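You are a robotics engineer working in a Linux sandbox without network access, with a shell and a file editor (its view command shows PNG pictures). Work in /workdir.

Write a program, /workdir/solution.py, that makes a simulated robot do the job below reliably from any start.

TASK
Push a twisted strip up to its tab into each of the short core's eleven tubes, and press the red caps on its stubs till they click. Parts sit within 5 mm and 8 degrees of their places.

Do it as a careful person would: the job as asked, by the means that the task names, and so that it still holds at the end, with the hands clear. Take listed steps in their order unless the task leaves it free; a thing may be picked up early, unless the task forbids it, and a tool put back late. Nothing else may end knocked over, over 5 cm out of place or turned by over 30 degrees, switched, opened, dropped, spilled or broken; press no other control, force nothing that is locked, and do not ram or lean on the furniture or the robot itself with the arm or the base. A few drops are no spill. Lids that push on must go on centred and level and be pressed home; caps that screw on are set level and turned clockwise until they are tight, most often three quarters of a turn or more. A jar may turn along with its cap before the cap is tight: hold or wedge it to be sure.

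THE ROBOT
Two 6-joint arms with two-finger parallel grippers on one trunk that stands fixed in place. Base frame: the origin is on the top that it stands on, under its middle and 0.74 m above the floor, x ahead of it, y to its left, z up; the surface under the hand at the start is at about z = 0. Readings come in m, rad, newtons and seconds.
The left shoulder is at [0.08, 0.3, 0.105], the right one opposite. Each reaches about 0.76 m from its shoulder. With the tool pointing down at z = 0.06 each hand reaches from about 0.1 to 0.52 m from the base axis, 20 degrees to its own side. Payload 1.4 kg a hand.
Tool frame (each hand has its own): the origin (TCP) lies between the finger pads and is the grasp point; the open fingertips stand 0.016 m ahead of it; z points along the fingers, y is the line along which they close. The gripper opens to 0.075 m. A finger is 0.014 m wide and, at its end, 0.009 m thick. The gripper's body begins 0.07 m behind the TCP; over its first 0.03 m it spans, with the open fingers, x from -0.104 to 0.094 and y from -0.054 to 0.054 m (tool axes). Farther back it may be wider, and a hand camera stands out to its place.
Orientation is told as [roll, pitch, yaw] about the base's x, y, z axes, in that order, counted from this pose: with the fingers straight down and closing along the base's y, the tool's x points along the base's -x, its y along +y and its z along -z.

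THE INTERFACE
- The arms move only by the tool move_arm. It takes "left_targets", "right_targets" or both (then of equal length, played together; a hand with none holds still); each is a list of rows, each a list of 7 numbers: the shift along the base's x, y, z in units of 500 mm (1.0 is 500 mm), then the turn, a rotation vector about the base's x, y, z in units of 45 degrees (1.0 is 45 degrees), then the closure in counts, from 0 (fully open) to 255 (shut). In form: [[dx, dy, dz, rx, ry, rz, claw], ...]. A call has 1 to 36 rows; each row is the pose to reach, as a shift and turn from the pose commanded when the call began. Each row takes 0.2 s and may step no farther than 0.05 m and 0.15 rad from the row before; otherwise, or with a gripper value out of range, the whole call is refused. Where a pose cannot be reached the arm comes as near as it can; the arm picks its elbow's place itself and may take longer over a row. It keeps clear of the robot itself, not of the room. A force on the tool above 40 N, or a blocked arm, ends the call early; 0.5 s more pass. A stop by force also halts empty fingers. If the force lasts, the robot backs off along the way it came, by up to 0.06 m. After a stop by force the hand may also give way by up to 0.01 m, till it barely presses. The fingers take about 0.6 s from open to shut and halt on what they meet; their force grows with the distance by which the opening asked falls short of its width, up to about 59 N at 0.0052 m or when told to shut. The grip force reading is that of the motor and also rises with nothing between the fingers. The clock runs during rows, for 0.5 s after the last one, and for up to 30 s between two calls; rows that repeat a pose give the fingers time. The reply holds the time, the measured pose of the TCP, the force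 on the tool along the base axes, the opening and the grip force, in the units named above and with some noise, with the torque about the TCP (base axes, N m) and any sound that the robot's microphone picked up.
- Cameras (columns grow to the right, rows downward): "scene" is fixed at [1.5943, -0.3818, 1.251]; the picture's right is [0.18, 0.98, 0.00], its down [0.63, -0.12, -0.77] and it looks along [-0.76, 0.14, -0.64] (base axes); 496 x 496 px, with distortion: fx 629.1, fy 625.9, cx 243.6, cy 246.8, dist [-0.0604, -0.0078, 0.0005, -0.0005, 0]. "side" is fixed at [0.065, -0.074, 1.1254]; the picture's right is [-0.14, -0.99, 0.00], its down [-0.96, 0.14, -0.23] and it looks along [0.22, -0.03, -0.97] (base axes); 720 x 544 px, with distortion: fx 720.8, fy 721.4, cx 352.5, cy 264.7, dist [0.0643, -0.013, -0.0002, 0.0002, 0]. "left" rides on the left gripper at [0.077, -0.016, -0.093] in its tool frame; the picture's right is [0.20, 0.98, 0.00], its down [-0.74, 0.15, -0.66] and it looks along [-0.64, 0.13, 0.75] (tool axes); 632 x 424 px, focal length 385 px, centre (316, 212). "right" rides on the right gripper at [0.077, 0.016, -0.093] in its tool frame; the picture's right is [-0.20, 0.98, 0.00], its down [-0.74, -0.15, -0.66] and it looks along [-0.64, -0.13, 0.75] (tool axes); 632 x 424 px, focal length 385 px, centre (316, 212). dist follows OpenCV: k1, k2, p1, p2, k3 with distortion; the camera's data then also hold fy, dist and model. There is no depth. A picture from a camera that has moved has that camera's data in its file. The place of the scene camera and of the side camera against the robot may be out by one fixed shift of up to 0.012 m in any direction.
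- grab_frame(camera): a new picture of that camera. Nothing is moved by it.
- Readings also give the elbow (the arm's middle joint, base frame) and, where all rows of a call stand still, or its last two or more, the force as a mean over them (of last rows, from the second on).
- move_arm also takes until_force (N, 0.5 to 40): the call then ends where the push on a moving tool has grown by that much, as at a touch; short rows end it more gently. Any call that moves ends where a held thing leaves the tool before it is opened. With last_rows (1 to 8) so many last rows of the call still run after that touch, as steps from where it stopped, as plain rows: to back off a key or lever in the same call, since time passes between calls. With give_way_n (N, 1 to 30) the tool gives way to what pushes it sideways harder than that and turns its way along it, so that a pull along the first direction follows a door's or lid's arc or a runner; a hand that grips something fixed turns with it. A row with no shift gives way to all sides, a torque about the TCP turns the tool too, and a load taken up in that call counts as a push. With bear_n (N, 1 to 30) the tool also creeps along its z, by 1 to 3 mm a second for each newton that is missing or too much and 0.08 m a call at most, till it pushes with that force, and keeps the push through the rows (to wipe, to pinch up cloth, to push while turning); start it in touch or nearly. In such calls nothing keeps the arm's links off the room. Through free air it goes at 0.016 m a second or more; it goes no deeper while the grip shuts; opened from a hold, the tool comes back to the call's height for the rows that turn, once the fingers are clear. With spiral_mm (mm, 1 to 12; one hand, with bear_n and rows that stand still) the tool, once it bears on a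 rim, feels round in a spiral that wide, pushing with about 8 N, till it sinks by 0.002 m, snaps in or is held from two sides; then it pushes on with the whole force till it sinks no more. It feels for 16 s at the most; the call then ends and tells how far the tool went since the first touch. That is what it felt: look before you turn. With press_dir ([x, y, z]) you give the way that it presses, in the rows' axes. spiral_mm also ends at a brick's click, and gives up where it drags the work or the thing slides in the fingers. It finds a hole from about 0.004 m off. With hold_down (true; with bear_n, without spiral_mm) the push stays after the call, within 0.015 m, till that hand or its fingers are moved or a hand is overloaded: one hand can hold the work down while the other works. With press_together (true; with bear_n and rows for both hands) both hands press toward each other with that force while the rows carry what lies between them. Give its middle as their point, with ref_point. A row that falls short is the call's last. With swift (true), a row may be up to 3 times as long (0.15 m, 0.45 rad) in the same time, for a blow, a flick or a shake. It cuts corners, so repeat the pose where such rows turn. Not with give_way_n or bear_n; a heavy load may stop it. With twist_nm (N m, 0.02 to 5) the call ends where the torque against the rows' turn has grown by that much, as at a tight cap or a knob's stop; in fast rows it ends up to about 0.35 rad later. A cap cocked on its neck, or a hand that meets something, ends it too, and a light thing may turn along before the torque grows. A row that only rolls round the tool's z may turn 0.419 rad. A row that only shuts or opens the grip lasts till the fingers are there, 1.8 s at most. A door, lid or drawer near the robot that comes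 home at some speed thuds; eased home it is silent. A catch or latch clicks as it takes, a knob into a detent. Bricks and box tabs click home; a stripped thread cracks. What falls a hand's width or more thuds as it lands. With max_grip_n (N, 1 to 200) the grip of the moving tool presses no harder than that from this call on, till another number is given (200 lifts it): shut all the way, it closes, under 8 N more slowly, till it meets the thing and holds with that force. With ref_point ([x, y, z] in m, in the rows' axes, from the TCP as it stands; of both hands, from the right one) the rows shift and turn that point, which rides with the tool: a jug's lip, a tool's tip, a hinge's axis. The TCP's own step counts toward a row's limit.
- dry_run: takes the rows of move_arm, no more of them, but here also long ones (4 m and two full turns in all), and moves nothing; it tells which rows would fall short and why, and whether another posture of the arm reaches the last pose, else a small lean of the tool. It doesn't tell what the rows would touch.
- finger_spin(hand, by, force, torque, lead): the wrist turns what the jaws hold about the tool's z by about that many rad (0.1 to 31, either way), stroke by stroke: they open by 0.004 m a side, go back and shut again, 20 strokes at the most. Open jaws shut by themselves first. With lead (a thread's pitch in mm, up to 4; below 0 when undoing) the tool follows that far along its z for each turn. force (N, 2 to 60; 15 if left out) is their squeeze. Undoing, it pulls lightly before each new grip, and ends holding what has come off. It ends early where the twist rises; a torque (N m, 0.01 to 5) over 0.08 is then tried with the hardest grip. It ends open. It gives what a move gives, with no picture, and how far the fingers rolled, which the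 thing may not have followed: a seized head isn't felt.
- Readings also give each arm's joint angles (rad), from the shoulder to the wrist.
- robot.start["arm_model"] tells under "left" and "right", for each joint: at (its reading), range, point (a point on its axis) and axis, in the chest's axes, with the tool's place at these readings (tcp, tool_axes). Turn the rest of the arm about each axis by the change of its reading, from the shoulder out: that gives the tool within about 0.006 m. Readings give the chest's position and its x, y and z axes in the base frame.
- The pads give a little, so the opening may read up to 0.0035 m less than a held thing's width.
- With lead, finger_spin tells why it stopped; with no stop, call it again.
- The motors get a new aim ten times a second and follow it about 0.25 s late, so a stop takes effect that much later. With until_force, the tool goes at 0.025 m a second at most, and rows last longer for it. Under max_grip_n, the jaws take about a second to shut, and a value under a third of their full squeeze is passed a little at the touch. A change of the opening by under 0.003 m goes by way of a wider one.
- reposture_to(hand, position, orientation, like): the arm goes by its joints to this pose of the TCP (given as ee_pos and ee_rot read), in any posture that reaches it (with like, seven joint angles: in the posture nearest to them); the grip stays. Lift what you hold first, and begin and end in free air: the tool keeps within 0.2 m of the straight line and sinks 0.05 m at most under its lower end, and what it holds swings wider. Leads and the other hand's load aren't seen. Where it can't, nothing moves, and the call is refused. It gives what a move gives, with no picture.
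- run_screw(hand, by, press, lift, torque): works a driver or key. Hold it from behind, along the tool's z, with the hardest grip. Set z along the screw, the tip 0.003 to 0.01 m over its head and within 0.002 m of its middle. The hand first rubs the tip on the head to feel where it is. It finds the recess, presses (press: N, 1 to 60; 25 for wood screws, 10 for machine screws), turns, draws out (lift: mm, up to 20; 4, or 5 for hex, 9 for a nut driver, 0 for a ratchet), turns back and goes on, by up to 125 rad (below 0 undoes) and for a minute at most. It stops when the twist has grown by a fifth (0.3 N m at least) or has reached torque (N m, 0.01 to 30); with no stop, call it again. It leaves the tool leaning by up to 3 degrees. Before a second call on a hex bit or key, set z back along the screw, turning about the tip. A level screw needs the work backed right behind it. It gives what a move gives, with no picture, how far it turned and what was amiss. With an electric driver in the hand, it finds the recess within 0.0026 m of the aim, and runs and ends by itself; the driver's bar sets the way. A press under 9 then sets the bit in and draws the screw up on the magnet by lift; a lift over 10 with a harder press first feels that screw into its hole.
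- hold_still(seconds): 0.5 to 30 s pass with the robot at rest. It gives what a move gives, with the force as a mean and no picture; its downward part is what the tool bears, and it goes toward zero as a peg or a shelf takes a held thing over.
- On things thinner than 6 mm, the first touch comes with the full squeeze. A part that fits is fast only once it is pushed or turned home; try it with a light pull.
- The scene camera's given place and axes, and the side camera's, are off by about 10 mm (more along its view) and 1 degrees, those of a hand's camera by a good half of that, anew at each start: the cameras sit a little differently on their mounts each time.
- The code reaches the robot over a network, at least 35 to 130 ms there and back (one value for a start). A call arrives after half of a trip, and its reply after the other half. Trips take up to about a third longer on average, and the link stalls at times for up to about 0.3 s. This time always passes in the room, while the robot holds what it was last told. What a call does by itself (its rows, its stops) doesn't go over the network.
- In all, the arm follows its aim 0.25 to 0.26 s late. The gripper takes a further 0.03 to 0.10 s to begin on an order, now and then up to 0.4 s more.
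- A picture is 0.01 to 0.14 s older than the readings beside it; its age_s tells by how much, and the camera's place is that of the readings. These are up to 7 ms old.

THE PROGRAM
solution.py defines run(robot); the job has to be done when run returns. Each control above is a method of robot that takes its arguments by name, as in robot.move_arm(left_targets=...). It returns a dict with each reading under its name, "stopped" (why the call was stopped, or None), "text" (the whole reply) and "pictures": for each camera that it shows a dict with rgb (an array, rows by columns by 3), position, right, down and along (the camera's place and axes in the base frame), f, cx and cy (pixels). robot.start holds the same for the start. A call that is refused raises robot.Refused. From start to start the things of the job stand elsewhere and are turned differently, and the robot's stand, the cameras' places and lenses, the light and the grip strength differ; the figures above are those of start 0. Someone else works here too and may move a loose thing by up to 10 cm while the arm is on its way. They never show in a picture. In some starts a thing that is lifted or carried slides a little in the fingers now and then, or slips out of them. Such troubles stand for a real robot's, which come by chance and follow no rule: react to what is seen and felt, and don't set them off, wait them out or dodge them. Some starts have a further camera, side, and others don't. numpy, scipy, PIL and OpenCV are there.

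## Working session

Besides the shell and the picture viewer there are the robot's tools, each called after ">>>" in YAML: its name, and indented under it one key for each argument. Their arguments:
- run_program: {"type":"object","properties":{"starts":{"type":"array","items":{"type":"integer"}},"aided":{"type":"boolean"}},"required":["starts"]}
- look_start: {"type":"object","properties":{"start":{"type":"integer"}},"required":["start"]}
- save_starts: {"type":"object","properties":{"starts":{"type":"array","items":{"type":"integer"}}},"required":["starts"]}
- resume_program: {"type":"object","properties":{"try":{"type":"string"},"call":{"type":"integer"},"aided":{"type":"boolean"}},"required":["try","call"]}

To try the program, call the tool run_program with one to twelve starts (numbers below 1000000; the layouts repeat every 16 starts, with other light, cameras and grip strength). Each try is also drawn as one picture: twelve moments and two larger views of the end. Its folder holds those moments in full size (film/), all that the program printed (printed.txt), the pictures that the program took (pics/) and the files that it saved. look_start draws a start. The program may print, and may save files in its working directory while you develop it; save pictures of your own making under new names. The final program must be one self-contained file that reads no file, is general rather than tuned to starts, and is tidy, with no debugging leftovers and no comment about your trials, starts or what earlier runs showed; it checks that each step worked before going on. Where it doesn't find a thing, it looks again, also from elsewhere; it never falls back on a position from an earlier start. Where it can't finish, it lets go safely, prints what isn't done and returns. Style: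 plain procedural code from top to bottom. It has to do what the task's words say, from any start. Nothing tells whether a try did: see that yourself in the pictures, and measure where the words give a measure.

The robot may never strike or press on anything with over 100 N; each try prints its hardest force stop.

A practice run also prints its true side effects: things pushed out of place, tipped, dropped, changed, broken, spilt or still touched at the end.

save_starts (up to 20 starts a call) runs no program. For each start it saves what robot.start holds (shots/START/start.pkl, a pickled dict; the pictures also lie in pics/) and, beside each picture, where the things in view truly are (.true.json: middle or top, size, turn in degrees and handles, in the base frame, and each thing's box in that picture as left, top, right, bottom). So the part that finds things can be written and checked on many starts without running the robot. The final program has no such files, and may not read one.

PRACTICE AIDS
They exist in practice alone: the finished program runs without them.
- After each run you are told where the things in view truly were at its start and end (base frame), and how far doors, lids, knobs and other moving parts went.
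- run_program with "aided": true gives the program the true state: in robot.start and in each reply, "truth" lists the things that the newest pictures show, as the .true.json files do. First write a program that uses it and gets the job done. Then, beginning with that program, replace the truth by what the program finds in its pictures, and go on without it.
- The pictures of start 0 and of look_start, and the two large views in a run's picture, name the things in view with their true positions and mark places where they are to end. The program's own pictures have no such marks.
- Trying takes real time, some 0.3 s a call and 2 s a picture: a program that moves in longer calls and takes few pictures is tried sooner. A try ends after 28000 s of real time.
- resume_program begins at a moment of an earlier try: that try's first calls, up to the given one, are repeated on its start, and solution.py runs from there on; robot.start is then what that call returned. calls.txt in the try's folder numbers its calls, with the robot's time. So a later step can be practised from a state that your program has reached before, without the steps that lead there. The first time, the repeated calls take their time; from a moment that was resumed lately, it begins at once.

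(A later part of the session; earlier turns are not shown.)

```bash
cd /workdir/dev; cat p5_move.py p6_find.py
```

```text
# ---------------------------------------------------------------- clearance

def hand_balls(h, opening):
    """Balls (x, y, z, radius with margin) in the tool frame that fill the fingers and the hand."""
    balls = []
    for t in (0, 0.08, 0.17, 0.28, 0.4, 0.55, 0.75, 1):
        back, thick, z = -0.006 - 0.091 * t, 0.003 + 0.026 * t, FINGER_TIP - (FINGER_TIP + 0.058) * t
        for x in np.linspace(back, 0.008, 3 + int(5 * t)):
            balls += [(x, side * (opening / 2 + y), z, 0.008 * t) for side in (1, -1) for y in (0, thick)]
    balls += [(x, y, -0.083, 0.022) for x in np.linspace(-0.088, 0, 5) for y in np.linspace(-0.04, 0.04, 4)]
    balls += [(-0.044, 0, -0.12, 0.04), (0.01, 0, -0.12, 0.028), (0.05, 0, -0.12, 0.028),
              (0.09, -0.018 * SIDE[h], -0.115, 0.034)]
    return np.array(balls)


def arm_balls(h, q, opening):
    """The same for the whole arm, with what it holds, in the room."""
    T, (shoulder, elbow, wrist, centre) = arm_chain(h, q)
    hand = hand_balls(h, opening)
    held = W["held"][h]
    if held is not None:
        hand = np.vstack([hand, np.c_[apply(held["grip"], held["shape"]), np.zeros(len(held["shape"]))]])
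    outward = -rot(EZ * q[0]) @ rot(EY * q[1:4].sum()) @ EX
    links = [(*p, 0.045) for p in np.r_[np.linspace(shoulder, elbow, 6)[2:], np.linspace(elbow, wrist, 6)]]
    links += [(*centre, 0.06), (*(centre + 0.055 * outward), 0.05), (*(wrist + 0.03 * outward), 0.06)]
    return np.vstack([np.c_[apply(T, hand[:, :3]), hand[:, 3]], links])


def fixed_distance(X):
    """From the core, the racks, the leaflet, the wall and the robot's column."""
    Y = apply(inv(core_pose()), X) + EZ * TUBE_Z
    d = abs(Y[:, None] - FIXTURES.mean(2)) - np.ptp(FIXTURES, axis=2) / 2
    fixtures = np.linalg.norm(np.maximum(d, 0), axis=2) + np.minimum(d.max(2), 0)
    leaflet = np.maximum.reduce([(0.165 - Y[:, 0]) * 0.82 + Y[:, 2] * 0.57, abs(Y[:, 1]) - 0.25, Y[:, 2] - 0.28])
    column = np.hypot(X[:, 0], X[:, 1]) - 0.055
    feet = np.maximum(np.hypot(X[:, 0] - 0.05, abs(X[:, 1]) - 0.3) - 0.06, X[:, 2] - 0.13)
    return np.minimum.reduce([fixtures.min(1), leaflet, WALL - Y[:, 1], column, feet])


def obstacles(h, ignore=()):
    """What arm h must keep clear of beside the fixtures: loose parts, fitted ones, the other arm."""
    points = [np.array([[9.0, 9.0, 9.0]])]
    for parts, shape in ((W["strips"], STRIP_SHAPE), (W["caps"], CAP_SHAPE), (W["fitted"], STRIP_SHAPE)):
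        points += [apply(part["T"], shape) for part in parts if not any(part is p for p in ignore)]
    other = arm_balls(OTHER[h], joints(OTHER[h]), opening_of(OTHER[h]))
    return cKDTree(np.vstack(points)), other[(other[:, 3] > 0.004) | (np.arange(len(other)) % 4 == 0)]


def clearances(h, q, opening, around):
    """The arm's least distances from the table and fixtures, from parts and from the other arm."""
    balls, (parts, other) = arm_balls(h, q, opening), around
    X, r = balls[:, :3], balls[:, 3]
    arms = cdist(X, other[:, :3]) - r[:, None] - other[:, 3]
    fixed = np.minimum(fixed_distance(X), X[:, 2])
    return np.array([np.min(fixed - r), np.min(parts.query(X)[0] - r), arms.min()])


def in_range(q, margin=0.03):
    return q is not None and np.all(q > Q_LOW + margin) and np.all(q < Q_HIGH - margin) and q[2] > 0.55


def is_free(h, q, around, margins=(0.015, 0.015, 0.02)):
    return in_range(q) and np.all(clearances(h, q, opening_of(h), around) > margins)


# ---------------------------------------------------------------- moving

def call(control, **arguments):
    W["reply"] = getattr(W["robot"], control)(**arguments)
    return W["reply"]


def joints(h):
    return ik(h, read_pose(h)) + offsets(h)


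def tool_pose(h):
    return fk(h, joints(h))


def opening_of(h):
    return W["reply"][h + "_opening"]


def play(h, path, opening=None, contact=False, **options):
    """Run the arm through joint angles. Returns why it ended early, or None.

    Rows count from the measured pose, so that repeating a goal corrects the arm's lag;
    after a move in contact they count from the pose that was commanded.
    """
    if opening is not None:
        W["claw"][h] = float(np.clip(255 * (1 - opening / FULL_OPENING), 0, 255))
    start = read_pose(h) if W["aim"][h] is None else W["aim"][h]
    aims = [fk(h, q - offsets(h)) for q in path]
    rows = [[*(2 * (A - start)[:3, 3]), *(rotvec(A[:3, :3] @ start[:3, :3].T) / (45 * DEG)), W["claw"][h]]
            for A in aims]
    reply = call("move_arm", **{h + "_targets": rows}, **options)
    trouble = reply["stopped"] or ("out of reach" if "out of reach" in reply["text"] else None)
    W["aim"][h] = aims[-1] if contact and not trouble else None
    return trouble


def commanded(h):
    return joints(h) if W["aim"][h] is None else ik(h, W["aim"][h]) + offsets(h)


def line(h, A, B, step):
    """Joint angles along the straight way between two tool poses."""
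    d = gap(A, B)
    n = int(max(np.linalg.norm(d[:3]) / step, np.linalg.norm(d[3:]) / (4 * step))) + 1
    return [ik(h, nudge(A, d * k / n)) for k in range(1, n + 1)]


def move(h, T, step=0.025, rest=0, **options):
    """Move the tool straight to a pose."""
    path = line(h, fk(h, commanded(h)), T, step)
    if any(q is None for q in path) or len(path) > 30:
        return "out of reach"
    return play(h, path + path[-1:] * rest, **options)


def settle(h, T, within=0.0008):
    """Take out the arm's lag; a turn counts by what it does a strip's length away."""
    for _ in range(3):
        d = gap(tool_pose(h), T)
        if max(np.linalg.norm(d[:3]), 0.1 * np.linalg.norm(d[3:])) < within:
            break
        move(h, T)


def grip(h, opening, **options):
    return play(h, [commanded(h)] * 3, opening, **options)


def sweep(h, a, b):
    """Joint angles from a to b, in steps that fit a row."""
    n = int(max(abs(b - a).max() / 0.11, 1))
    while True:
        path = np.linspace(a, b, n + 1)
        poses = [fk(h, q) for q in path]
        steps = np.array([gap(A, B) for A, B in zip(poses, poses[1:])])
        if np.linalg.norm(steps[:, :3], axis=1).max() < 0.042 and np.linalg.norm(steps[:, 3:], axis=1).max() < 0.135:
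            return list(path[1:])
        n += 1 + n // 6


def route(h, goal):
    """A free way to the goal, by one more posture if need be; None if none is found."""
    around, start = obstacles(h), commanded(h)
    ends = np.minimum(*(clearances(h, q, opening_of(h), around) for q in (start, goal)))
    margins = np.minimum(ends - 0.002, (0.02, 0.02, 0.025))
    vias = [(start + goal) / 2, rest_joints(h)]
    vias += list((start + goal) / 2 + (0, -0.2, -0.1, 0, 0, 0)
                 + W["random"].normal(size=(150, 6)) * (0.3, 0.25, 0.3, 0.3, 0.3, 0.3))
    for via in sorted(vias, key=lambda q: np.linalg.norm(q - start) + np.linalg.norm(q - goal)):
        if in_range(via) and np.all(clearances(h, via, opening_of(h), around) > margins):
            path = sweep(h, start, via) + sweep(h, via, goal)
            if all(np.all(clearances(h, q, opening_of(h), around) > margins) for q in path):
                return path
    return None


def rest_joints(h):
    return np.array([0.0, -0.45, 1.55, 1.4, 0.0, 0.0])


def travel(h, goal, opening=None, make_way=True):
    """Go to a posture through free air; the other arm makes way if it must. True on arrival."""
    if make_way and clearances(h, goal, FULL_OPENING, obstacles(h))[2] < 0.02:
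        park(OTHER[h])
    path = route(h, goal)
    if path is None and make_way and park(OTHER[h]):
        path = route(h, goal)
    if path is None:
        return False
    path.append(goal)
    return not any(play(h, path[k:k + 36], opening) for k in range(0, len(path), 36))


def park(h):
    return abs(joints(h) - rest_joints(h)).max() > 0.05 and travel(h, rest_joints(h), make_way=False)


# ---------------------------------------------------------------- looking

def look(h):
    """Take a picture with this hand's camera; what either arm hides is masked."""
    picture = W["robot"].grab_frame(camera=h)["pictures"][h]
    view = make_view(h, picture, opening_of(h))
    hidden = np.zeros(view["grey"].shape, np.uint8)
    for part in hand_parts(opening_of(OTHER[h])):
        cover(view, hidden, apply(tool_pose(OTHER[h]), part))
    for *p, r in arm_balls(OTHER[h], joints(OTHER[h]), 0):
        depth = apply(inv(view["T"]), p)[2]
        if r > 0.025 and depth > r:
            centre = np.round(project(view, p)).astype(int).tolist()
            cv2.circle(hidden, centre, int(0.9 * r * view["f"] / depth), 1, -1)
    view["free"] *= 1 - cv2.dilate(hidden, np.ones((5, 5)))
    return view


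def blank_view(h):
    """A view in the tool's frame with the fingers' mask, to judge what a pose would show."""
    view = {"T": mount(h), "f": 385.0, "centre": np.array([316.0, 212.0])}
    hidden = np.ones((424, 632), np.uint8)
    hidden[1:-1, 1:-1] = 0
    for part in hand_parts(FULL_OPENING):
        cover(view, hidden, part)
    view["free"] = 1 - cv2.dilate(hidden, np.ones((31, 31))).astype(np.float32)
    return view


def shown(view, T, X, blockers):
    """Which points the camera would see with the tool at T, past some balls."""
    Y = apply(inv(T), X)
    seen = (sample(view["free"], project(view, Y)) > 0.99) & (apply(inv(view["T"]), Y)[:, 2] > 0.05)
    eye = apply(T, view["T"][:3, 3])
    rays, centres = X - eye, blockers[:, :3] - eye
    t = np.clip(rays @ centres.T / np.sum(rays ** 2, 1)[:, None], 0, 1)
    return seen & np.all(np.linalg.norm(t[..., None] * rays[:, None] - centres, axis=2) > blockers[:, 3] + 0.003, 1)


def viewpoints(h, X, weights, eyes, penalties=0.0, alone=False):
    """Free postures that show points X from one of the given eyes, the best first.

    With `alone`, the other arm is not reckoned with, as it can make way.
    """
    view, around, rng, now = blank_view(h), obstacles(h), W["random"], joints(h)
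    middle = np.average(X, 0, weights)
    options = []
    for eye, penalty in zip(eyes, np.broadcast_to(penalties, len(eyes))):
        ahead = unit(middle - eye)
        right = unit(np.cross(ahead, (0.01, 0.002, 1)))
        aimed = np.c_[right, np.cross(ahead, right), ahead]
        for turn in np.arange(12) * 30 * DEG + rng.uniform(0, 30 * DEG):
            off_centre = rot((rng.uniform(-0.4, 0), rng.uniform(-0.2, 0.2), 0))
            T = pose(aimed @ rot(EZ * turn) @ off_centre, eye) @ inv(view["T"])
            q = ik(h, T) if T[2, 3] > 0.04 else None
            if in_range(q, 0.06):
                share = np.average(shown(view, T, X, around[1][:0 if alone else None]), 0, weights)
                options.append((penalty - share + 0.015 * np.linalg.norm(q - now), q))
    for _, q in sorted(options, key=lambda o: o[0])[:150]:
        if is_free(h, q, around, (0.02, 0.02, -9 if alone else 0.025)):
            yield q


def eyes_round(point, distances, bearings, elevations, count=60):
    """Random places round a point, within ranges of distance, bearing and elevation (degrees)."""
    d, b, e = (W["random"].uniform(*sorted(span), count) for span in (distances, bearings, elevations))
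    return point + d[:, None] * np.c_[np.cos(e * DEG) * np.cos(b * DEG), np.cos(e * DEG) * np.sin(b * DEG),
                                      np.sin(e * DEG)]


def look_at(h, X, eyes, weights=None, penalties=0.0, alone=True):
    """Bring an empty hand to the best viewpoint that it can get to and take a picture, or None."""
    for q in itertools.islice(viewpoints(h, X, weights, eyes, penalties, alone), 3):
        if travel(h, q, FULL_OPENING, make_way=alone):
            return look(h)
    return None


# ---------------------------------------------------------------- finding things

def core_marks():
    x0, x1, y0, y1, z = LABEL
    return np.vstack([MOUTHS, [(x, y, z) for x in (x0, x1) for y in (y0, y1)]])


def eyes_on_core(h, middle, distances):
    return eyes_round(middle, distances, (105 * SIDE[h], 190 * SIDE[h]), (30, 65))


def find_core(h, places):
    """Look at one likely place after another, following up each row of mouths, till the core is seen."""
    places = list(places)
    for _ in range(12):
        middle = places.pop(0)
        places.append(middle)
        view = look_at(h, middle + 1.25 * MOUTHS, eyes_on_core(h, middle, (0.27, 0.38)))
        if view is not None:
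            if sight_core(view, afresh=True):
                return True
            row = row_of_mouths(view)[1]
            dbg("row", len(row))  #DBG
            if len(row) >= 4:
                places.insert(0, row.mean(0))
    return False


def calibrate(h):
    """Sight the core from the postures about which the calibration knows least."""
    def doubt(q):
        return np.linalg.slogdet(core_spread({"hand": h, "q": q - offsets(h), "T": fk(h, q) @ mount(h)}))[1]

    sightings = 0
    for _ in range(9):
        eyes = eyes_on_core(h, core_pose()[:3, 3], (0.16, 0.33))
        options = list(itertools.islice(viewpoints(h, apply(core_pose(), core_marks()), None, eyes, alone=True), 25))
        if options and travel(h, max(options, key=doubt), FULL_OPENING):
            view = look(h)
            sightings += sight_core(view, afresh=True) or sight_core(view)
        if sightings == 5:
            break
    return sightings >= 3


def mat_points():
    """A grid over the mat, where parts may lie."""
    grid = apply(core_pose(), [(x, y, 0.01 - TUBE_Z) for x in np.arange(-0.29, 0.18, 0.03)
                               for y in np.arange(-0.57, 0.58, 0.03)])
    return np.array([p for p in grid if on_mat(p) and p[0] > 0.08 and fixed_distance(p[None] + 0.03 * EZ)[0] > 0.005])


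def scan(h, X, weights=None, distances=(0.27, 0.36)):
    """Look down on some points and bring the map up to date."""
    eyes = eyes_round(np.average(X, 0, weights), distances, (0, 360), (55, 90))
    view = look_at(h, X, eyes, weights)
    if view is not None:
        map_strips(view)
        map_caps(view)
    return view


def survey(X):
    """Scan points patch by patch, from left to right."""
    unseen = np.ones(len(X))
    for _ in range(14):
        if np.sum(unseen > 0.3) <= 0.02 * len(X):
            break
        edge = np.percentile(X[unseen > 0.3, 1], 96)
        patch = (unseen > 0.3) & (X[:, 1] > edge - 0.2)
        h = "left" if X[patch, 1].mean() > 0 else "right"
        view = scan(h, X[patch], unseen[patch])
        unseen[patch] *= 0.7
        if view is not None:
            unseen[sample(cv2.erode(view["free"], np.ones((25, 25))), project(view, X)) > 0.99] = 0


def search_near(p, radius=0.17):
    X = mat_points()
    survey(X[np.linalg.norm((X - p)[:, :2], axis=1) < radius])
```

```bash
cd /workdir/dev; cat p7_strips.py p8_insert.py
```

```text
# ---------------------------------------------------------------- picking strips up

TAB_GRIP, READY = -0.063, TIP - SHOULDER + 0.014


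def upright(T):
    return unit(EZ - T[:3, 0] * T[2, 0])


def roll_of(T):
    """The tab's lean from upright, about the strip's length."""
    return wrap(np.arctan2(np.cross(upright(T), T[:3, 2]) @ T[:3, 0], upright(T) @ T[:3, 2]), np.pi)


def rolled(T, angle):
    return nudge(T, (0, 0, 0, angle, 0, 0))


def hand_over(T, x, depth, tilt=0.0, pitch=0.0, way=1):
    """The tool astride a strip at x, its fingertips `depth` past the axis.

    It tilts about the strip and pitches along it; with way 1 its camera is on the tab's side.
    """
    along = way * T[:3, 0]
    up = rot(T[:3, 0] * tilt) @ upright(T)
    R = np.c_[-along, np.cross(up, along), -up] @ rot(-EY * pitch)
    return pose(R, apply(T, (x, 0, 0)) - depth * up - R @ (0.001, 0, FINGER_TIP))


def grasp_choices(T, direct):
    """(cost, x, tilt, pitch, way, roll left to the jaws) of grasps on the tab, or on a neck."""
    roll, choices = roll_of(T), []
    for tilt in np.arange(-32, 33, 8) * DEG:
        rest = wrap(roll - tilt, np.pi)
        for pitch, way in itertools.product(np.array([15, 25, 5, 35]) * DEG, (1,) if direct else (1, -1)):
            cost = abs(pitch - 17 * DEG)
            if abs(rest) < 34 * DEG:
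                choices.append((cost + abs(tilt) + 3 * rest ** 2 + 0.2 * (way < 0), TAB_GRIP, tilt, pitch, way, rest))
            if not direct:
                best = np.sign(roll) * max(abs(roll) - 40 * DEG, 0) / 2
                for x in TWIST_START + HALF_TURN * (rest / np.pi % 1 + np.arange(3)):
                    if TWIST_START + 0.006 < x < 0.052:
                        choices.append((cost + 0.5 + 1.5 * abs(tilt - best) + 5 * abs(x), x, tilt, pitch, way, 0.0))
    return sorted(choices)


def grasps(h, T, direct, around, margin=0.003):
    """Clear grasps within reach, the best first; the direct ones suit a tube as they are."""
    for cost, x, tilt, pitch, way, rest in grasp_choices(T, direct):
        opening = 0.014 + 2 * HALF_TAB * abs(np.sin(rest)) if x == TAB_GRIP else 0.027
        up = rot(T[:3, 0] * tilt) @ upright(T)
        for depth in (0.007, 0.0055, 0.004, 0.0025, 0.001):
            tool = hand_over(T, x, depth, tilt, pitch, way)
            qs = [ik(h, shifted(tool, d)) for d in (0 * up, 0.015 * up, 0.04 * up, 0.04 * up + 0.04 * EZ)]
            if not all(in_range(q, 0.06) for q in qs):
                break
            checks = [(qs[0], opening), (qs[0], opening / 3), (qs[1], opening), (qs[2], opening), (qs[3], opening)]
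            if all(np.all(clearances(h, q, o, around)[:2] > (0.0015, margin)) for q, o in checks):
                yield {"cost": cost + 40 * (0.007 - depth), "tool": tool, "up": up, "opening": opening, "x": x,
                       "depth": depth, "pitch": pitch, "way": way, "lean": wrap(roll_of(T) - rest - tilt, np.pi),
                       "grip": inv(tool) @ rolled(T, -rest), "shape": STRIP_SHAPE}
                break


def in_tube(tube, short):
    """A strip's pose in line with a tube, tab upright, this far short of home."""
    return core_pose() @ pose(p=MOUTHS[tube] - (SHOULDER + short) * EX)


def tab_up(grip):
    """The grip with the strip's z toward the hand; a strip looks the same either way up."""
    return rolled(grip, np.pi) if grip[2, 2] > 0 else grip


def seating_pose(T):
    return hand_over(T, TAB_END + 0.004, 0.004, pitch=36 * DEG)


def can_insert(h, tube, pitch=15 * DEG):
    poses = [hand_over(in_tube(tube, short), TAB_GRIP, 0.005, pitch=pitch) for short in (READY, 0.015)]
    poses += [seating_pose(in_tube(tube, -0.01)), shifted(seating_pose(in_tube(tube, 0.04)), 0.05 * EZ)]
    return all(in_range(ik(h, T), 0.1) for T in poses)


def staging_place(h, grasp, takers, around):
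    """A tool pose that lays the strip in the clear, where a taker can then get it by the tab."""
    lean = grasp["lean"]
    roll = np.sign(lean) * max(min(abs(lean), 40 * DEG), abs(lean) - 28 * DEG)
    spots = []
    for x, y, yaw in W["random"].uniform((0.13, -0.42, -2.2), (core_pose()[0, 3], 0.42, 2.2), (700, 3)):
        S = pose(rot(EZ * yaw), (x, y, HALF_TAB + 0.002))
        spine = apply(S, SPINE * 1.1)
        room = np.minimum(around[0].query(spine)[0], fixed_distance(spine))
        if room.min() > 0.02 and spine[:, 0].min() > 0.09 and on_mat(S[:3, 3]):
            spots.append((0.1 * abs(yaw) + 0.3 * abs(y) - 20 * min(room.min(), 0.04) - 10 * min(room[0], 0.06), S))
    for _, S in sorted(spots, key=lambda s: s[0]):
        tool = hand_over(rolled(S, roll), grasp["x"], grasp["depth"], roll - lean, grasp["pitch"], grasp["way"])
        qs = [ik(h, shifted(tool, z * EZ)) for z in (0, 0.07)]
        if not all(in_range(q, 0.08) and np.all(clearances(h, q, 0.03, around)[:2] > (0.001, 0.008)) for q in qs):
            continue
        lies = [shifted(rolled(S, s * 48 * DEG), -0.005 * EZ) for s in ((np.sign(roll),) if roll else (1, -1))]
        for taker in takers:
            if all(in_range(ik(taker, hand_over(S, TAB_GRIP, 0, pitch=15 * DEG)), 0.25)
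                   and next(grasps(taker, L, True, around, 0.008), None) for L in lies):
                return tool, shifted(rolled(S, roll), -0.004 * EZ)
    return None


def plan_for(h, strip, tube, direct, margin=0.003):
    """A grasp that brings the strip to the tube, or else one with a place to lay it down; or None."""
    around = obstacles(h, [strip])
    takers = [arm for arm in HANDS if can_insert(arm, tube)]
    if direct:
        options = grasps(h, strip["T"], True, around, margin) if h in takers else ()
        return next((g for g in options if can_insert(h, tube, g["pitch"])), None)
    for grasp in itertools.islice(grasps(h, strip["T"], False, around, margin), 6):
        place = staging_place(h, grasp, takers, around)
        if place:
            return dict(grasp, place=place)
    return None


def burden(strip):
    """Whether another strip lies across this one."""
    mine = apply(strip["T"], SPINE)
    for other in W["strips"]:
        d = apply(other["T"], SPINE)[:, None] - mine
        if other is not strip and np.any((np.hypot(d[..., 0], d[..., 1]) < 0.012) & (d[..., 2] > 0.005)):
            return True
    return False


def in_the_way(strip, tube):
    X = apply(inv(in_tube(tube, 0)) @ strip["T"], STRIP_SHAPE)
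    return np.any((X[:, 0] > -0.25) & (X[:, 0] < SHOULDER) & (abs(X[:, 1]) < 0.025) & (X[:, 2] > -0.018))


def choose_strip(tube):
    """The strip, arm and grasp to go on with. What is in the way comes first, what needs no restaging next."""
    jobs = []
    for strip, h, direct, margin in itertools.product(W["strips"], HANDS, (True, False), (0.003, -0.002)):
        y = strip["T"][1, 3]
        cost = (not direct) + 1.2 * strip["fails"] + 2.5 * burden(strip) + 1.5 * (margin < 0) - 0.5 * y
        cost += 0.2 * (not strip["whole"]) + 0.1 * (y * SIDE[h] < 0) - 3 * in_the_way(strip, tube)
        if y * SIDE[h] > -0.25:
            jobs.append((cost, strip, h, direct, margin))
    for _, strip, h, direct, margin in sorted(jobs, key=lambda job: job[0]):
        grasp = plan_for(h, strip, tube, direct, margin)
        if grasp:
            return strip, h, grasp
    return None


def close_up(h, part, shape, facing):
    """Look at a part from just above, if possible with the hand turned as it will take it."""
    X, view, around = apply(part["T"], shape), blank_view(h), obstacles(h)
    turn = heading(facing @ pose(DOWN))
    for yaw, pitch, ahead, height in itertools.product((0, -20, 20), (0, 12), (0.05, 0.035), (0.075, 0.06, 0.09)):
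        R = rot(EZ * (turn + yaw * DEG)) @ DOWN @ rot(-EY * pitch * DEG)
        T = pose(R, part["T"][:3, 3] - R @ (-ahead, 0, height))
        q = ik(h, T)
        if (in_range(q) and shown(view, T, X, around[1][:0]).all()
                and np.all(clearances(h, q, FULL_OPENING, around)[:2] > 0.012) and travel(h, q, FULL_OPENING)):
            view = look(h)
            map_strips(view)
            map_caps(view)
            return view
    return scan(h, X, distances=(0.18, 0.26))


def sinkage(T, shape):
    """How far a part, as it was seen, floats over what must bear it: the local error in height."""
    X = apply(T, shape)
    height = np.minimum(fixed_distance(X), X[:, 2]).min()
    return height if abs(height) < 0.008 else 0.0


def pick(h, grasp, lift):
    """Take a part as planned, `lift` higher than the map has it, and raise it. True if all went well."""
    tool, up = shifted(grasp["tool"], lift * EZ), grasp["up"]
    if not travel(h, ik(h, shifted(tool, 0.04 * up)), grasp["opening"]):
        return False
    move(h, shifted(tool, 0.02 * up))
    settle(h, shifted(tool, 0.02 * up), 0.0012)
    trouble = move(h, tool, 0.008)
    if not trouble and np.linalg.norm(gap(tool_pose(h), tool)[:3]) < 0.004:
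        settle(h, tool)
    dbg("at grasp", gap(tool, tool_pose(h)) * 1000, trouble)  #DBG
    if trouble or np.linalg.norm(gap(tool_pose(h), tool)[:3]) > 0.003:
        move(h, shifted(tool, 0.05 * up))
        return False
    grip(h, 0)
    dbg("shut", opening_of(h), W["reply"][h + "_grip_force"], gap(tool, tool_pose(h)) * 1000)  #DBG
    W["held"][h] = grasp
    raised = shifted(tool, 0.04 * up)
    return not play(h, line(h, tool, raised, 0.012) + line(h, raised, shifted(raised, 0.04 * EZ), 0.02))


def let_go(h, opening=0.03, rise=0.06):
    W["held"][h] = None
    grip(h, opening)
    for share in (1, 0.5):
        above = shifted(tool_pose(h), share * rise * EZ)
        if in_range(ik(h, above)):
            move(h, above, 0.015)
            break


def lay_down(h, tool):
    """Carry what is held to a place on the mat and leave it there."""
    if not travel(h, ik(h, shifted(tool, 0.06 * EZ))) or move(h, tool, 0.012):
        return False
    settle(h, tool, 0.002)
    let_go(h)
    return True


# ---------------------------------------------------------------- pushing strips in

def watch(h, tube):
    """Bring the other hand's camera to where it sees h's strip and the mouths. True if it got there."""
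    eye, strip = OTHER[h], tool_pose(h) @ W["held"][h]["grip"]
    spine = apply(strip, SPINE[4:])
    tab = apply(in_tube(tube, 0), STRIP_RIMS[:2].reshape(-1, 3))
    marks = apply(core_pose(), core_marks())
    X = np.vstack([spine, tab, marks])
    weights = np.r_[np.full(len(spine), 3.0), np.full(len(tab), 2.0), np.ones(len(marks))]
    middle = apply(in_tube(tube, 0.04), (SHOULDER, 0, 0))
    eyes = eyes_round(middle, (0.17, 0.32), (95 * SIDE[eye], 150 * SIDE[eye]), (20, 55), 110)
    later = np.vstack([arm_balls(h, ik(h, T), 0.02) for T in seating_path(tube) if ik(h, T) is not None])
    for q in viewpoints(eye, X, weights, eyes, 0.8 * np.linalg.norm(eyes - middle, axis=1)):
        balls = arm_balls(eye, q, FULL_OPENING)
        if np.min(cdist(balls[:, :3], later[:, :3]) - balls[:, 3:] - later[:, 3]) > 0.025:
            if travel(eye, q, FULL_OPENING, make_way=False):
                return True
    return False


def seating_path(tube):
    poses = [seating_pose(in_tube(tube, short)) for short in (0.0, 0.04)]
    return poses + [shifted(poses[1], 0.05 * EZ), hand_over(in_tube(tube, 0.03), TAB_GRIP, 0.005)]


def measure_grip(h):
    """Measure the held strip against the core with the other hand's camera. False if none is there."""
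    view, held, tool = look(OTHER[h]), W["held"][h], tool_pose(h)
    sighted = sight_core(view)
    prior = tool @ held["grip"]
    pinch = prior @ pose(p=TAB_GRIP * EX)
    J = slopes(lambda d: gap(prior, nudge(pinch, d) @ inv(pinch) @ prior), np.zeros(6))
    cov = J @ np.diag(np.array([0.004, 0.002, 0.004, 3 * DEG, 8 * DEG, 2 * DEG]) ** 2) @ J.T
    guesses = [nudge(pinch, (x, y, z, 0, pitch * DEG, 0)) @ inv(pinch) @ prior for x, y, z, pitch in
               itertools.product((0, -0.005, 0.005), (0,), (0, -0.004, 0.004), np.arange(-24, 25, 3))]
    guesses.sort(key=lambda T: -metal_within(view, T))
    fits = [fit_outline([view], T, measure_strip, cov, (7, 5, 4, 3, 2, 1.5), prior)[0] for T in [prior] + guesses[:2]]
    T = max(fits, key=lambda T: strip_support(view, T)[0])
    support, possible = strip_support(view, T)
    dbg("grip", sighted, round(support), possible, gap(pinch, T @ pose(p=TAB_GRIP * EX)) * SC, show=(view, [T]))  #DBG
    if support < max(0.45 * possible, 40):
        return False
    held["grip"] = inv(tool) @ T
    return True


def metal_within(view, T):
    X = apply(T, np.vstack([strip_point(np.linspace(SHOULDER, TIP, 41), s) for s in (-0.7, 0, 0.7)]))
    uv = project(view, X[~in_core(X)])
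    return np.sum((sample(view["pure"], uv) - 0.5) * sample(view["free"], uv))


def edge_gap(tool):
    """How far the tool can go along the tubes before its fingers' sloping backs meet the core's edge."""
    T = inv(core_pose()) @ tool
    low, high = apply(T, [(-0.006, 0, FINGER_TIP), (-0.097, 0, -0.058)])
    return -np.interp(0.0675 - TUBE_Z, (low[2], high[2]), (low[0], high[0]))


def aim_strip(h, tube, short):
    """Bring the held strip in line with the tube. Returns how far its tip or tab was off, or None."""
    held = W["held"][h]
    goal = in_tube(tube, short) @ inv(held["grip"])
    ends = apply(inv(in_tube(tube, short)) @ tool_pose(h) @ held["grip"], SPINE[[0, -1]])
    q = ik(h, goal)
    if not in_range(q) or clearances(h, q, 0.002, obstacles(h))[0] < -0.002 or move(h, goal, 0.01):
        return None
    settle(h, goal)
    return np.abs(ends[:, 1:]).max()


def start_strip(h, tube):
    """Guide the held strip into the tube as far as the fingers let it. Returns what is left to go, or None."""
    held = W["held"][h]
    held["grip"] = tab_up(held["grip"])
    ready = in_tube(tube, READY + 0.006) @ inv(held["grip"])
    if not travel(h, ik(h, shifted(ready, 0.03 * EZ))) or move(h, ready, 0.015) or not watch(h, tube):
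        return None
    for _ in range(3):
        off = aim_strip(h, tube, READY) if measure_grip(h) else None
        dbg("off", off)  #DBG
        if off is None:
            return None
        if off < 0.004:
            break
    entered = READY - 0.04
    trouble = move(h, in_tube(tube, entered) @ inv(held["grip"]), 0.005, until_force=10)
    dbg("enter", trouble, W["reply"][h + "_wrist_force"], gap(in_tube(tube, entered), tool_pose(h) @ held["grip"]) * SC)  #DBG
    if trouble or not measure_grip(h):
        return None
    tip = apply(inv(in_tube(tube, SHOULDER)) @ tool_pose(h) @ held["grip"], (TIP, 0, 0))
    dbg("tip", tip * 1000)  #DBG
    short = max(entered - edge_gap(in_tube(tube, entered) @ inv(held["grip"])) + 0.005, 0.004)
    trouble = move(h, in_tube(tube, short) @ inv(held["grip"]), 0.005, until_force=14)
    left = -gap(in_tube(tube, 0), tool_pose(h) @ held["grip"])[0]
    dbg("in", trouble, short, W["reply"][h + "_wrist_force"], gap(in_tube(tube, short), tool_pose(h) @ held["grip"]) * SC)  #DBG
    return left if left < 0.06 else None


def seat(h, tube, short):
    """With the fingers astride the tab, take it by its end, push it home and let go."""
    tool = seating_pose(in_tube(tube, short))
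    move(h, tool, 0.012, opening=0.014)
    settle(h, tool)
    grip(h, 0)
    trouble = move(h, seating_pose(in_tube(tube, -0.004)), 0.004, until_force=8, contact=True)
    dbg("seat", trouble, opening_of(h), W["reply"][h + "_wrist_force"], gap(seating_pose(in_tube(tube, 0)), tool_pose(h)) * 1000)  #DBG
    move(h, tool_pose(h))
    grip(h, 0.014)
    back = seating_pose(in_tube(tube, 0.012))
    play(h, line(h, tool_pose(h), back, 0.008) + line(h, back, shifted(seating_pose(in_tube(tube, 0.04)), 0.05 * EZ), 0.015))


def fill_tube(h, tube):
    left = start_strip(h, tube)
    if left is None:
        raise SystemExit  #DBG
    W["held"][h] = None
    grip(h, 0.014)
    seat(h, tube, left)
    W["filled"][tube] = True
    W["fitted"].append({"T": in_tube(tube, 0)})
    for c in HANDS: v = look(c); dbg("after", sight_core(v), show=(v, [in_tube(tube, 0)]))  #DBG


def forget(parts, part):
    parts[:] = [p for p in parts if p is not part]


def fetch_strip(tube):
    """Do one step toward filling a tube: put a strip in, or lay one ready."""
    job = choose_strip(tube)
    if job is None:
        return False
    strip, h, grasp = job
    dbg("chose", tube, h, strip["T"][:3, 3], heading(strip["T"]) / DEG, roll_of(strip["T"]) / DEG, "place" in grasp)  #DBG
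    strip["whole"] = False
    view = close_up(h, strip, SPINE * 1.05, grasp["tool"])
    dbg("close", strip["whole"], strip["support"], strip["T"][:3, 3], heading(strip["T"]) / DEG, roll_of(strip["T"]) / DEG, show=(view, [s["T"] for s in W["strips"]]))  #DBG
    strip["fails"] += 1
    if not any(s is strip for s in W["strips"]):
        search_near(strip["T"][:3, 3])
        return True
    if not strip["whole"]:
        return True
    lift = sinkage(strip["T"], STRIP_SHAPE)
    strip["T"] = shifted(strip["T"], -lift * EZ)
    plans = (plan_for(h, strip, tube, direct, margin) for margin in (0.003, -0.002) for direct in (True, False))
    grasp = next(filter(None, plans), None)
    dbg("plan", lift, grasp and {k: round(float(grasp[k]), 4) for k in ("x", "depth", "pitch", "way", "lean", "opening")}, grasp and np.arccos(grasp["up"][2]) / DEG, grasp and "place" in grasp)  #DBG
    if grasp is None or not pick(h, grasp, lift):
        return True
    forget(W["strips"], strip)
    if "place" in grasp:
        tool, T = grasp["place"]
        dbg("lay", T[:3, 3], heading(T) / DEG, roll_of(T) / DEG, opening_of(h))  #DBG
        lay_down(h, tool)
        W["strips"].append({"T": T, "support": 0, "whole": False, "fails": 0})
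    else:
        fill_tube(h, tube)
    return True


def run(robot):
    W.update(robot=robot, reply=robot.start, random=np.random.default_rng(0), filled=np.zeros(TUBES, bool),
             strips=[], caps=[], fitted=[], claw=dict.fromkeys(HANDS, 0), aim=dict.fromkeys(HANDS),
             held=dict.fromkeys(HANDS))
    start_calibration(robot.start)
    for h in HANDS:
        park(h)
    places = [np.array([0.34, y, TUBE_Z]) for y in (0, 0.12, -0.12)]
    for h in HANDS:
        dbg("found", find_core(h, places), calibrate(h), W["cal"][24:], offsets(h) / DEG)  #DBG
        places = [core_pose()[:3, 3]]
    survey(mat_points())
    dbg_map()  #DBG
    work()


def work():
    for _ in range(6):
        checkpoint()  #DBG
        if not fetch_strip(int(np.argmin(W["filled"]))):
            break
```

```bash
cd /workdir/dev; cat build.py harness.py lab.py fake.py x1.py; cat ../mont.py; ls /workdir /workdir/runs
```

```text
import sys,glob,re
src=''.join(open(f).read() for f in sorted(glob.glob('/workdir/dev/p[0-9]*_*.py')))
if len(sys.argv)>1 and sys.argv[1]=='final':
    out=''.join(l for l in src.splitlines(True) if '#DBG' not in l)
else:
    resume=sys.argv[1] if len(sys.argv)>1 and sys.argv[1]!='-' else ''
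    entry=sys.argv[2] if len(sys.argv)>2 else 'work()'
    extra=open(sys.argv[3]).read() if len(sys.argv)>3 else ''
    out=src+open('/workdir/dev/harness.py').read()+f'\nRESUME={resume!r}\nENTRY={entry!r}\n'+extra
open('/workdir/solution.py','w').write(out)
compile(out,'solution.py','exec')


# ================================================================ dev harness
import pickle, time, os, traceback
np.set_printoptions(precision=3, suppress=True, linewidth=200)
SC = np.r_[[1000] * 3, [57.3] * 3]
LOGFILE = open("dbg.txt", "w")
say = print


def print(*a, flush=True):
    say(*a, file=LOGFILE, flush=True)


D = {"n": 0, "shots": 0, "t0": time.time(), "truth": None}


def fmt(a):
    if isinstance(a, np.ndarray):
        return str(a.round(3 if abs(a).max() < 1 else 1).tolist()).replace(" ", "")
    if isinstance(a, (float, np.floating)):
        return f"{a:.4g}"
    return str(a)[:160]


def dbg(*a, show=None):
    tag = ""
    if show is not None and show[0] is not None:
        view, Ts = show
        im = cv2.resize(np.clip(view["rgb"][:, :, ::-1], 0, 255).astype(np.uint8), None, fx=2, fy=2, interpolation=cv2.INTER_CUBIC)
        for T in Ts:
            T, measure = T if isinstance(T, tuple) else (T, measure_strip)
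            X, n, miss, w = measure(view, T, 1.5)
            for u, m, k in zip((project(view, X, T) + 0.5) * 2 - 0.5, miss, w):
                cv2.circle(im, tuple(np.round(u * 8).astype(int).tolist()), 9, (0, 0, 255) if k < 0.3 or abs(m) > 1 else (0, 255, 255), -1, cv2.LINE_AA, 3)
        tag = f"d{D['n']:04d}_{a[0]}.jpg"
        cv2.imwrite(tag, im, [cv2.IMWRITE_JPEG_QUALITY, 88])
    print(D["n"], *[fmt(x) for x in a], tag, flush=True)


def state():
    return {k: v for k, v in W.items() if k != "robot"}


def checkpoint():
    pickle.dump(state(), open(f"state{D['n']:04d}.pkl", "wb"))
    print(D["n"], "checkpoint; sim", W["reply"]["time_s"], "real", round(time.time() - D["t0"]), "cpu", round(time.process_time()), flush=True)


def dbg_map():
    for s in W["strips"]:
        dbg("  strip", s["T"][:3, 3], heading(s["T"]) / DEG, roll_of(s["T"]) / DEG, round(s["support"]), s["whole"])
    for s in W["caps"]:
        dbg("  cap", s["T"][:3, 3], s["whole"])


class Spy:
    def __init__(self, robot):
        self.r, self.start, self.Refused = robot, robot.start, robot.Refused

    def __getattr__(self, name):
        def f(**k):
            D["n"] += 1
            out = getattr(self.r, name)(**k)
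            if name == "grab_frame":
                p = dict(out["pictures"][k["camera"]])
                p["rgb"] = cv2.imencode(".png", p["rgb"])[1]
                keep = {a: b for a, b in state().items() if a not in ("random",)}
                keep["reply"] = {a: b for a, b in keep["reply"].items() if a != "pictures"}
                pickle.dump(dict(c=k["camera"], p=p, W=keep, truth=out.get("truth")), open(f"pic{D['n']:04d}.pkl", "wb"))
            else:
                extra = [l for l in out["text"].split("\n") if not l.startswith(("left", "right", "chest", "time_s", "truth")) or "reach" in l]
                if extra:
                    print(D["n"], "  >>", " | ".join(extra)[:150], flush=True)
            return out
        return f


main = run


def run(robot):
    try:
        if RESUME:
            saved = pickle.load(open(RESUME.split("@")[0], "rb"))
            W.update(saved.get("W", saved), robot=Spy(robot), reply=robot.start)
            W.setdefault("random", np.random.default_rng(1))
            D["n"] = int(RESUME.split("@")[1] if "@" in RESUME else RESUME[-8:-4])
            exec(ENTRY)
        else:
            main(Spy(robot))
    except SystemExit:
        print("exit")
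    except Exception:
        print(traceback.format_exc()[-900:])
        say("CRASH")
    checkpoint()
import sys,pickle,glob,os,time; sys.path.insert(0,'/workdir'); sys.path.insert(0,'/workdir/dev')
from mont import mont
src=''.join(open(f).read() for f in sorted(glob.glob('/workdir/dev/p[0-9]*_*.py')))
exec(compile(src,'/tmp/all.py','exec')); open('/tmp/all.py','w').write(src)
np.set_printoptions(precision=3,suppress=True,linewidth=200); SC=np.r_[[1000]*3,[57.3]*3]
def dbg(*a,show=None): print(*[x.round(3) if isinstance(x,np.ndarray) else round(x,4) if isinstance(x,float) else x for x in a])
def rundir(run): return glob.glob(f'/workdir/runs/{run}*')[0]
def restore(run,n):
    e=pickle.load(open(f'{rundir(run)}/pic{n:04d}.pkl','rb')); W.clear(); W.update(e['W']); W['random']=np.random.default_rng(0)
    p=dict(e['p']); p['rgb']=cv2.imdecode(p['rgb'],1)
    class R:
        def grab_frame(s,camera): return {'pictures':{camera:p}}
    W['robot']=R(); v=look(e['c']); v['truth']=e['truth']; v['raw']=p['rgb']; return v
def shots(run): return [int(f[-8:-4]) for f in sorted(glob.glob(rundir(run)+'/pic0*.pkl')+glob.glob(rundir(run)+'/pic1*.pkl'))]
def crop(v,X,r=70,s=4,Ts=(),gamma=0.7,img=None,pts=None):
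    c=project(v,np.array(X,float)); M=np.array([[s,0,s*(r-c[0])],[0,s,s*(r-c[1])]])
    src=v['raw'][:,:,::-1] if img is None else np.dstack([np.clip(img,0,255)]*3)
    im=cv2.warpAffine((255*(src/255)**gamma).astype(np.uint8),M,(2*r*s,2*r*s),flags=cv2.INTER_CUBIC)
    for T in Ts:
        T,me=T if isinstance(T,tuple) else (T,measure_strip)
        P,n,miss,w=me(v,T,1.5)
        for u,m,k in zip(project(v,P,T)@M[:,:2].T+M[:,2],miss,w): cv2.circle(im,tuple(np.round(u*8).astype(int).tolist()),9,(0,0,255) if k<0.3 or abs(m)>1 else (0,255,255),-1,cv2.LINE_AA,3)
    if pts is not None:
        for u in project(v,pts)@M[:,:2].T+M[:,2]: cv2.circle(im,tuple(np.round(u*8).astype(int).tolist()),9,(255,255,0),-1,cv2.LINE_AA,3)
    return im
"""Blind kinematic stand-in for the robot: checks that the planning code runs."""
import sys,pickle,time,json,glob,os; sys.path.insert(0,'/workdir'); os.makedirs('/tmp/f',exist_ok=True); os.chdir('/tmp/f')
import solution as S
from solution import *
def setup(s):
    st=pickle.load(open(f'/workdir/shots/{s}/start.pkl','rb')); st.pop('pictures_',None)
    tr=json.load(open(sorted(glob.glob(f'/workdir/shots/{s}/pics/*scene*.true.json'))[0]))['things']
    W.update(robot=None, reply=dict(st), random=np.random.default_rng(0), filled=np.zeros(TUBES, bool), strips=[], caps=[], fitted=[], claw=dict.fromkeys(HANDS, 0), aim=dict.fromkeys(HANDS), held=dict.fromkeys(HANDS))
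    start_calibration(st); lf=[t for t in tr if t['name']=='leaflet'][0]['centre']
    rk=[t['centre'] for t in tr if t['name'][0]=='t' and t['tilt']==0][0]
    ys=[rk[1]-np.sign(rk[1]-lf[1])*(0.218+0.033*k) for k in range(6)]
    W['cal'][24:]=rk[0]+0.001,min(ys,key=lambda y:abs(y-lf[1])),0
    for t in tr:
        if t['name'][0]=='t':
            r=t['tilt']*DEG if t['tilt']>3 else 0
            W['strips'].append(dict(T=pose(rot(EZ*t['yaw']*DEG)@rot(EX*r),t['centre']),whole=True,fails=0,support=200))
        if t['name'][0]=='r': W['caps'].append(dict(T=pose(p=t['centre']),whole=True,fails=0))
def put(h,q):
    T=fk(h,q); W['reply'][h+'_ee_pos']=T[:3,3]; W['reply'][h+'_ee_rot']=Rotation.from_matrix(T[:3,:3]@DOWN).as_euler('xyz')
if __name__=='__main__':
  for s in map(int,sys.argv[1:]):
    setup(s); t=time.time()
    for h in HANDS: assert route(h,rest_joints(h)) is not None; put(h,rest_joints(h))
    out=[]
    for _ in range(30):
        if W['filled'].all(): break
        tube=int(np.argmin(W['filled'])); job=choose_strip(tube)
        if job is None: out.append('NONE'); break
        strip,h,g=job; forget(W['strips'],strip)
        if 'place' in g:
            T=g['place'][1]; r=roll_of(T); T=rolled(T,np.sign(r+1e-9)*max(abs(r),48*DEG)-r); T[2,3]=0.009
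            W['strips'].append(dict(T=T,whole=True,fails=0,support=200)); out.append(h[0]+('s' if g['x']==TAB_GRIP else 'n')+('-' if g['way']<0 else ''))
        else: W['filled'][tube]=True; W['fitted'].append(dict(T=in_tube(tube,0))); out.append(h[0].upper())
    print(s,W['cal'][24:26],' '.join(out),round(time.time()-t),[''.join(h[0] for h in HANDS if can_insert(h,k)) for k in range(11)],[(x['T'][:3,3],round(heading(x['T'])/DEG),round(roll_of(x['T'])/DEG)) for x in W['strips']])
def tr(t,h='right',near=None):
    r=W['robot'].grab_frame(camera=h)
    dbg(t,[(x['centre'],x['yaw'],x['tilt']) for x in r['truth'] if x['name'][0]=='t' and abs(x['centre'][2]-0.044)<0.004])
def exp():
    h='left'; W['held'][h]=None; W['claw'][h]=207
    def rep(t,tube): T=inv(core_pose()@pose(p=MOUTHS[tube]))@tool_pose(h); dbg(t,T[:3,3]*1000,rotvec(T[:3,:3]@DOWN)/DEG,np.array(W['reply'][h+'_wrist_force']),opening_of(h))
    tr('before')
    for tube,dy in ((1,0),(0,0.003)):
        P=lambda s: shifted(hand_over(in_tube(tube,s),TAB_END-0.011,0.004,pitch=38*DEG),dy*EY)
        move(h,P(0.032),0.012,opening=0.014); grip(h,0); settle(h,P(0.03)); rep('ready',tube)
        v=look(h); dbg('own',sight_core(v),show=(v,[]))
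        for s in np.arange(0.024,-0.011,-0.003):
            move(h,P(s),contact=s<0.007); rep(round(s*1000),tube)
        tr('after')
        move(h,P(0.032)); v=look(h); dbg('own',sight_core(v),show=(v,[in_tube(tube,0)]))
import cv2, numpy as np, sys
def mont(ims, cols=2, scale=1.0, out='/workdir/v/m.png', labels=None):
    ims=[cv2.imread(i) if isinstance(i,str) else i for i in ims]
    if scale!=1: ims=[cv2.resize(i,None,fx=scale,fy=scale,interpolation=cv2.INTER_CUBIC if scale>1 else cv2.INTER_AREA) for i in ims]
    H=max(i.shape[0] for i in ims); W=max(i.shape[1] for i in ims)
    ims=[np.pad(i,((0,H-i.shape[0]+2),(0,W-i.shape[1]+2),(0,0))) for i in ims]
    if labels:
        for i,l in zip(ims,labels): cv2.putText(i,str(l),(4,16),0,0.5,(0,255,255),1,cv2.LINE_AA)
    while len(ims)%cols: ims.append(np.zeros_like(ims[0]))
    cv2.imwrite(out,np.vstack([np.hstack(ims[k:k+cols]) for k in range(0,len(ims),cols)]))
if __name__=='__main__':
    import os
    mont(sys.argv[3:],int(sys.argv[1]),float(sys.argv[2]),labels=[os.path.basename(a)[:-4] for a in sys.argv[3:]])
/workdir:
dev
mont.py
pics
runs
shots
solution.py
start0
v

/workdir/runs:
002_start0
003_start0
003_start4
003_start9
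004_start0
004_start1
004_start12
004_start5
005_start0
006_start0
006_start4
007_start4
008_start4
009_start4
```

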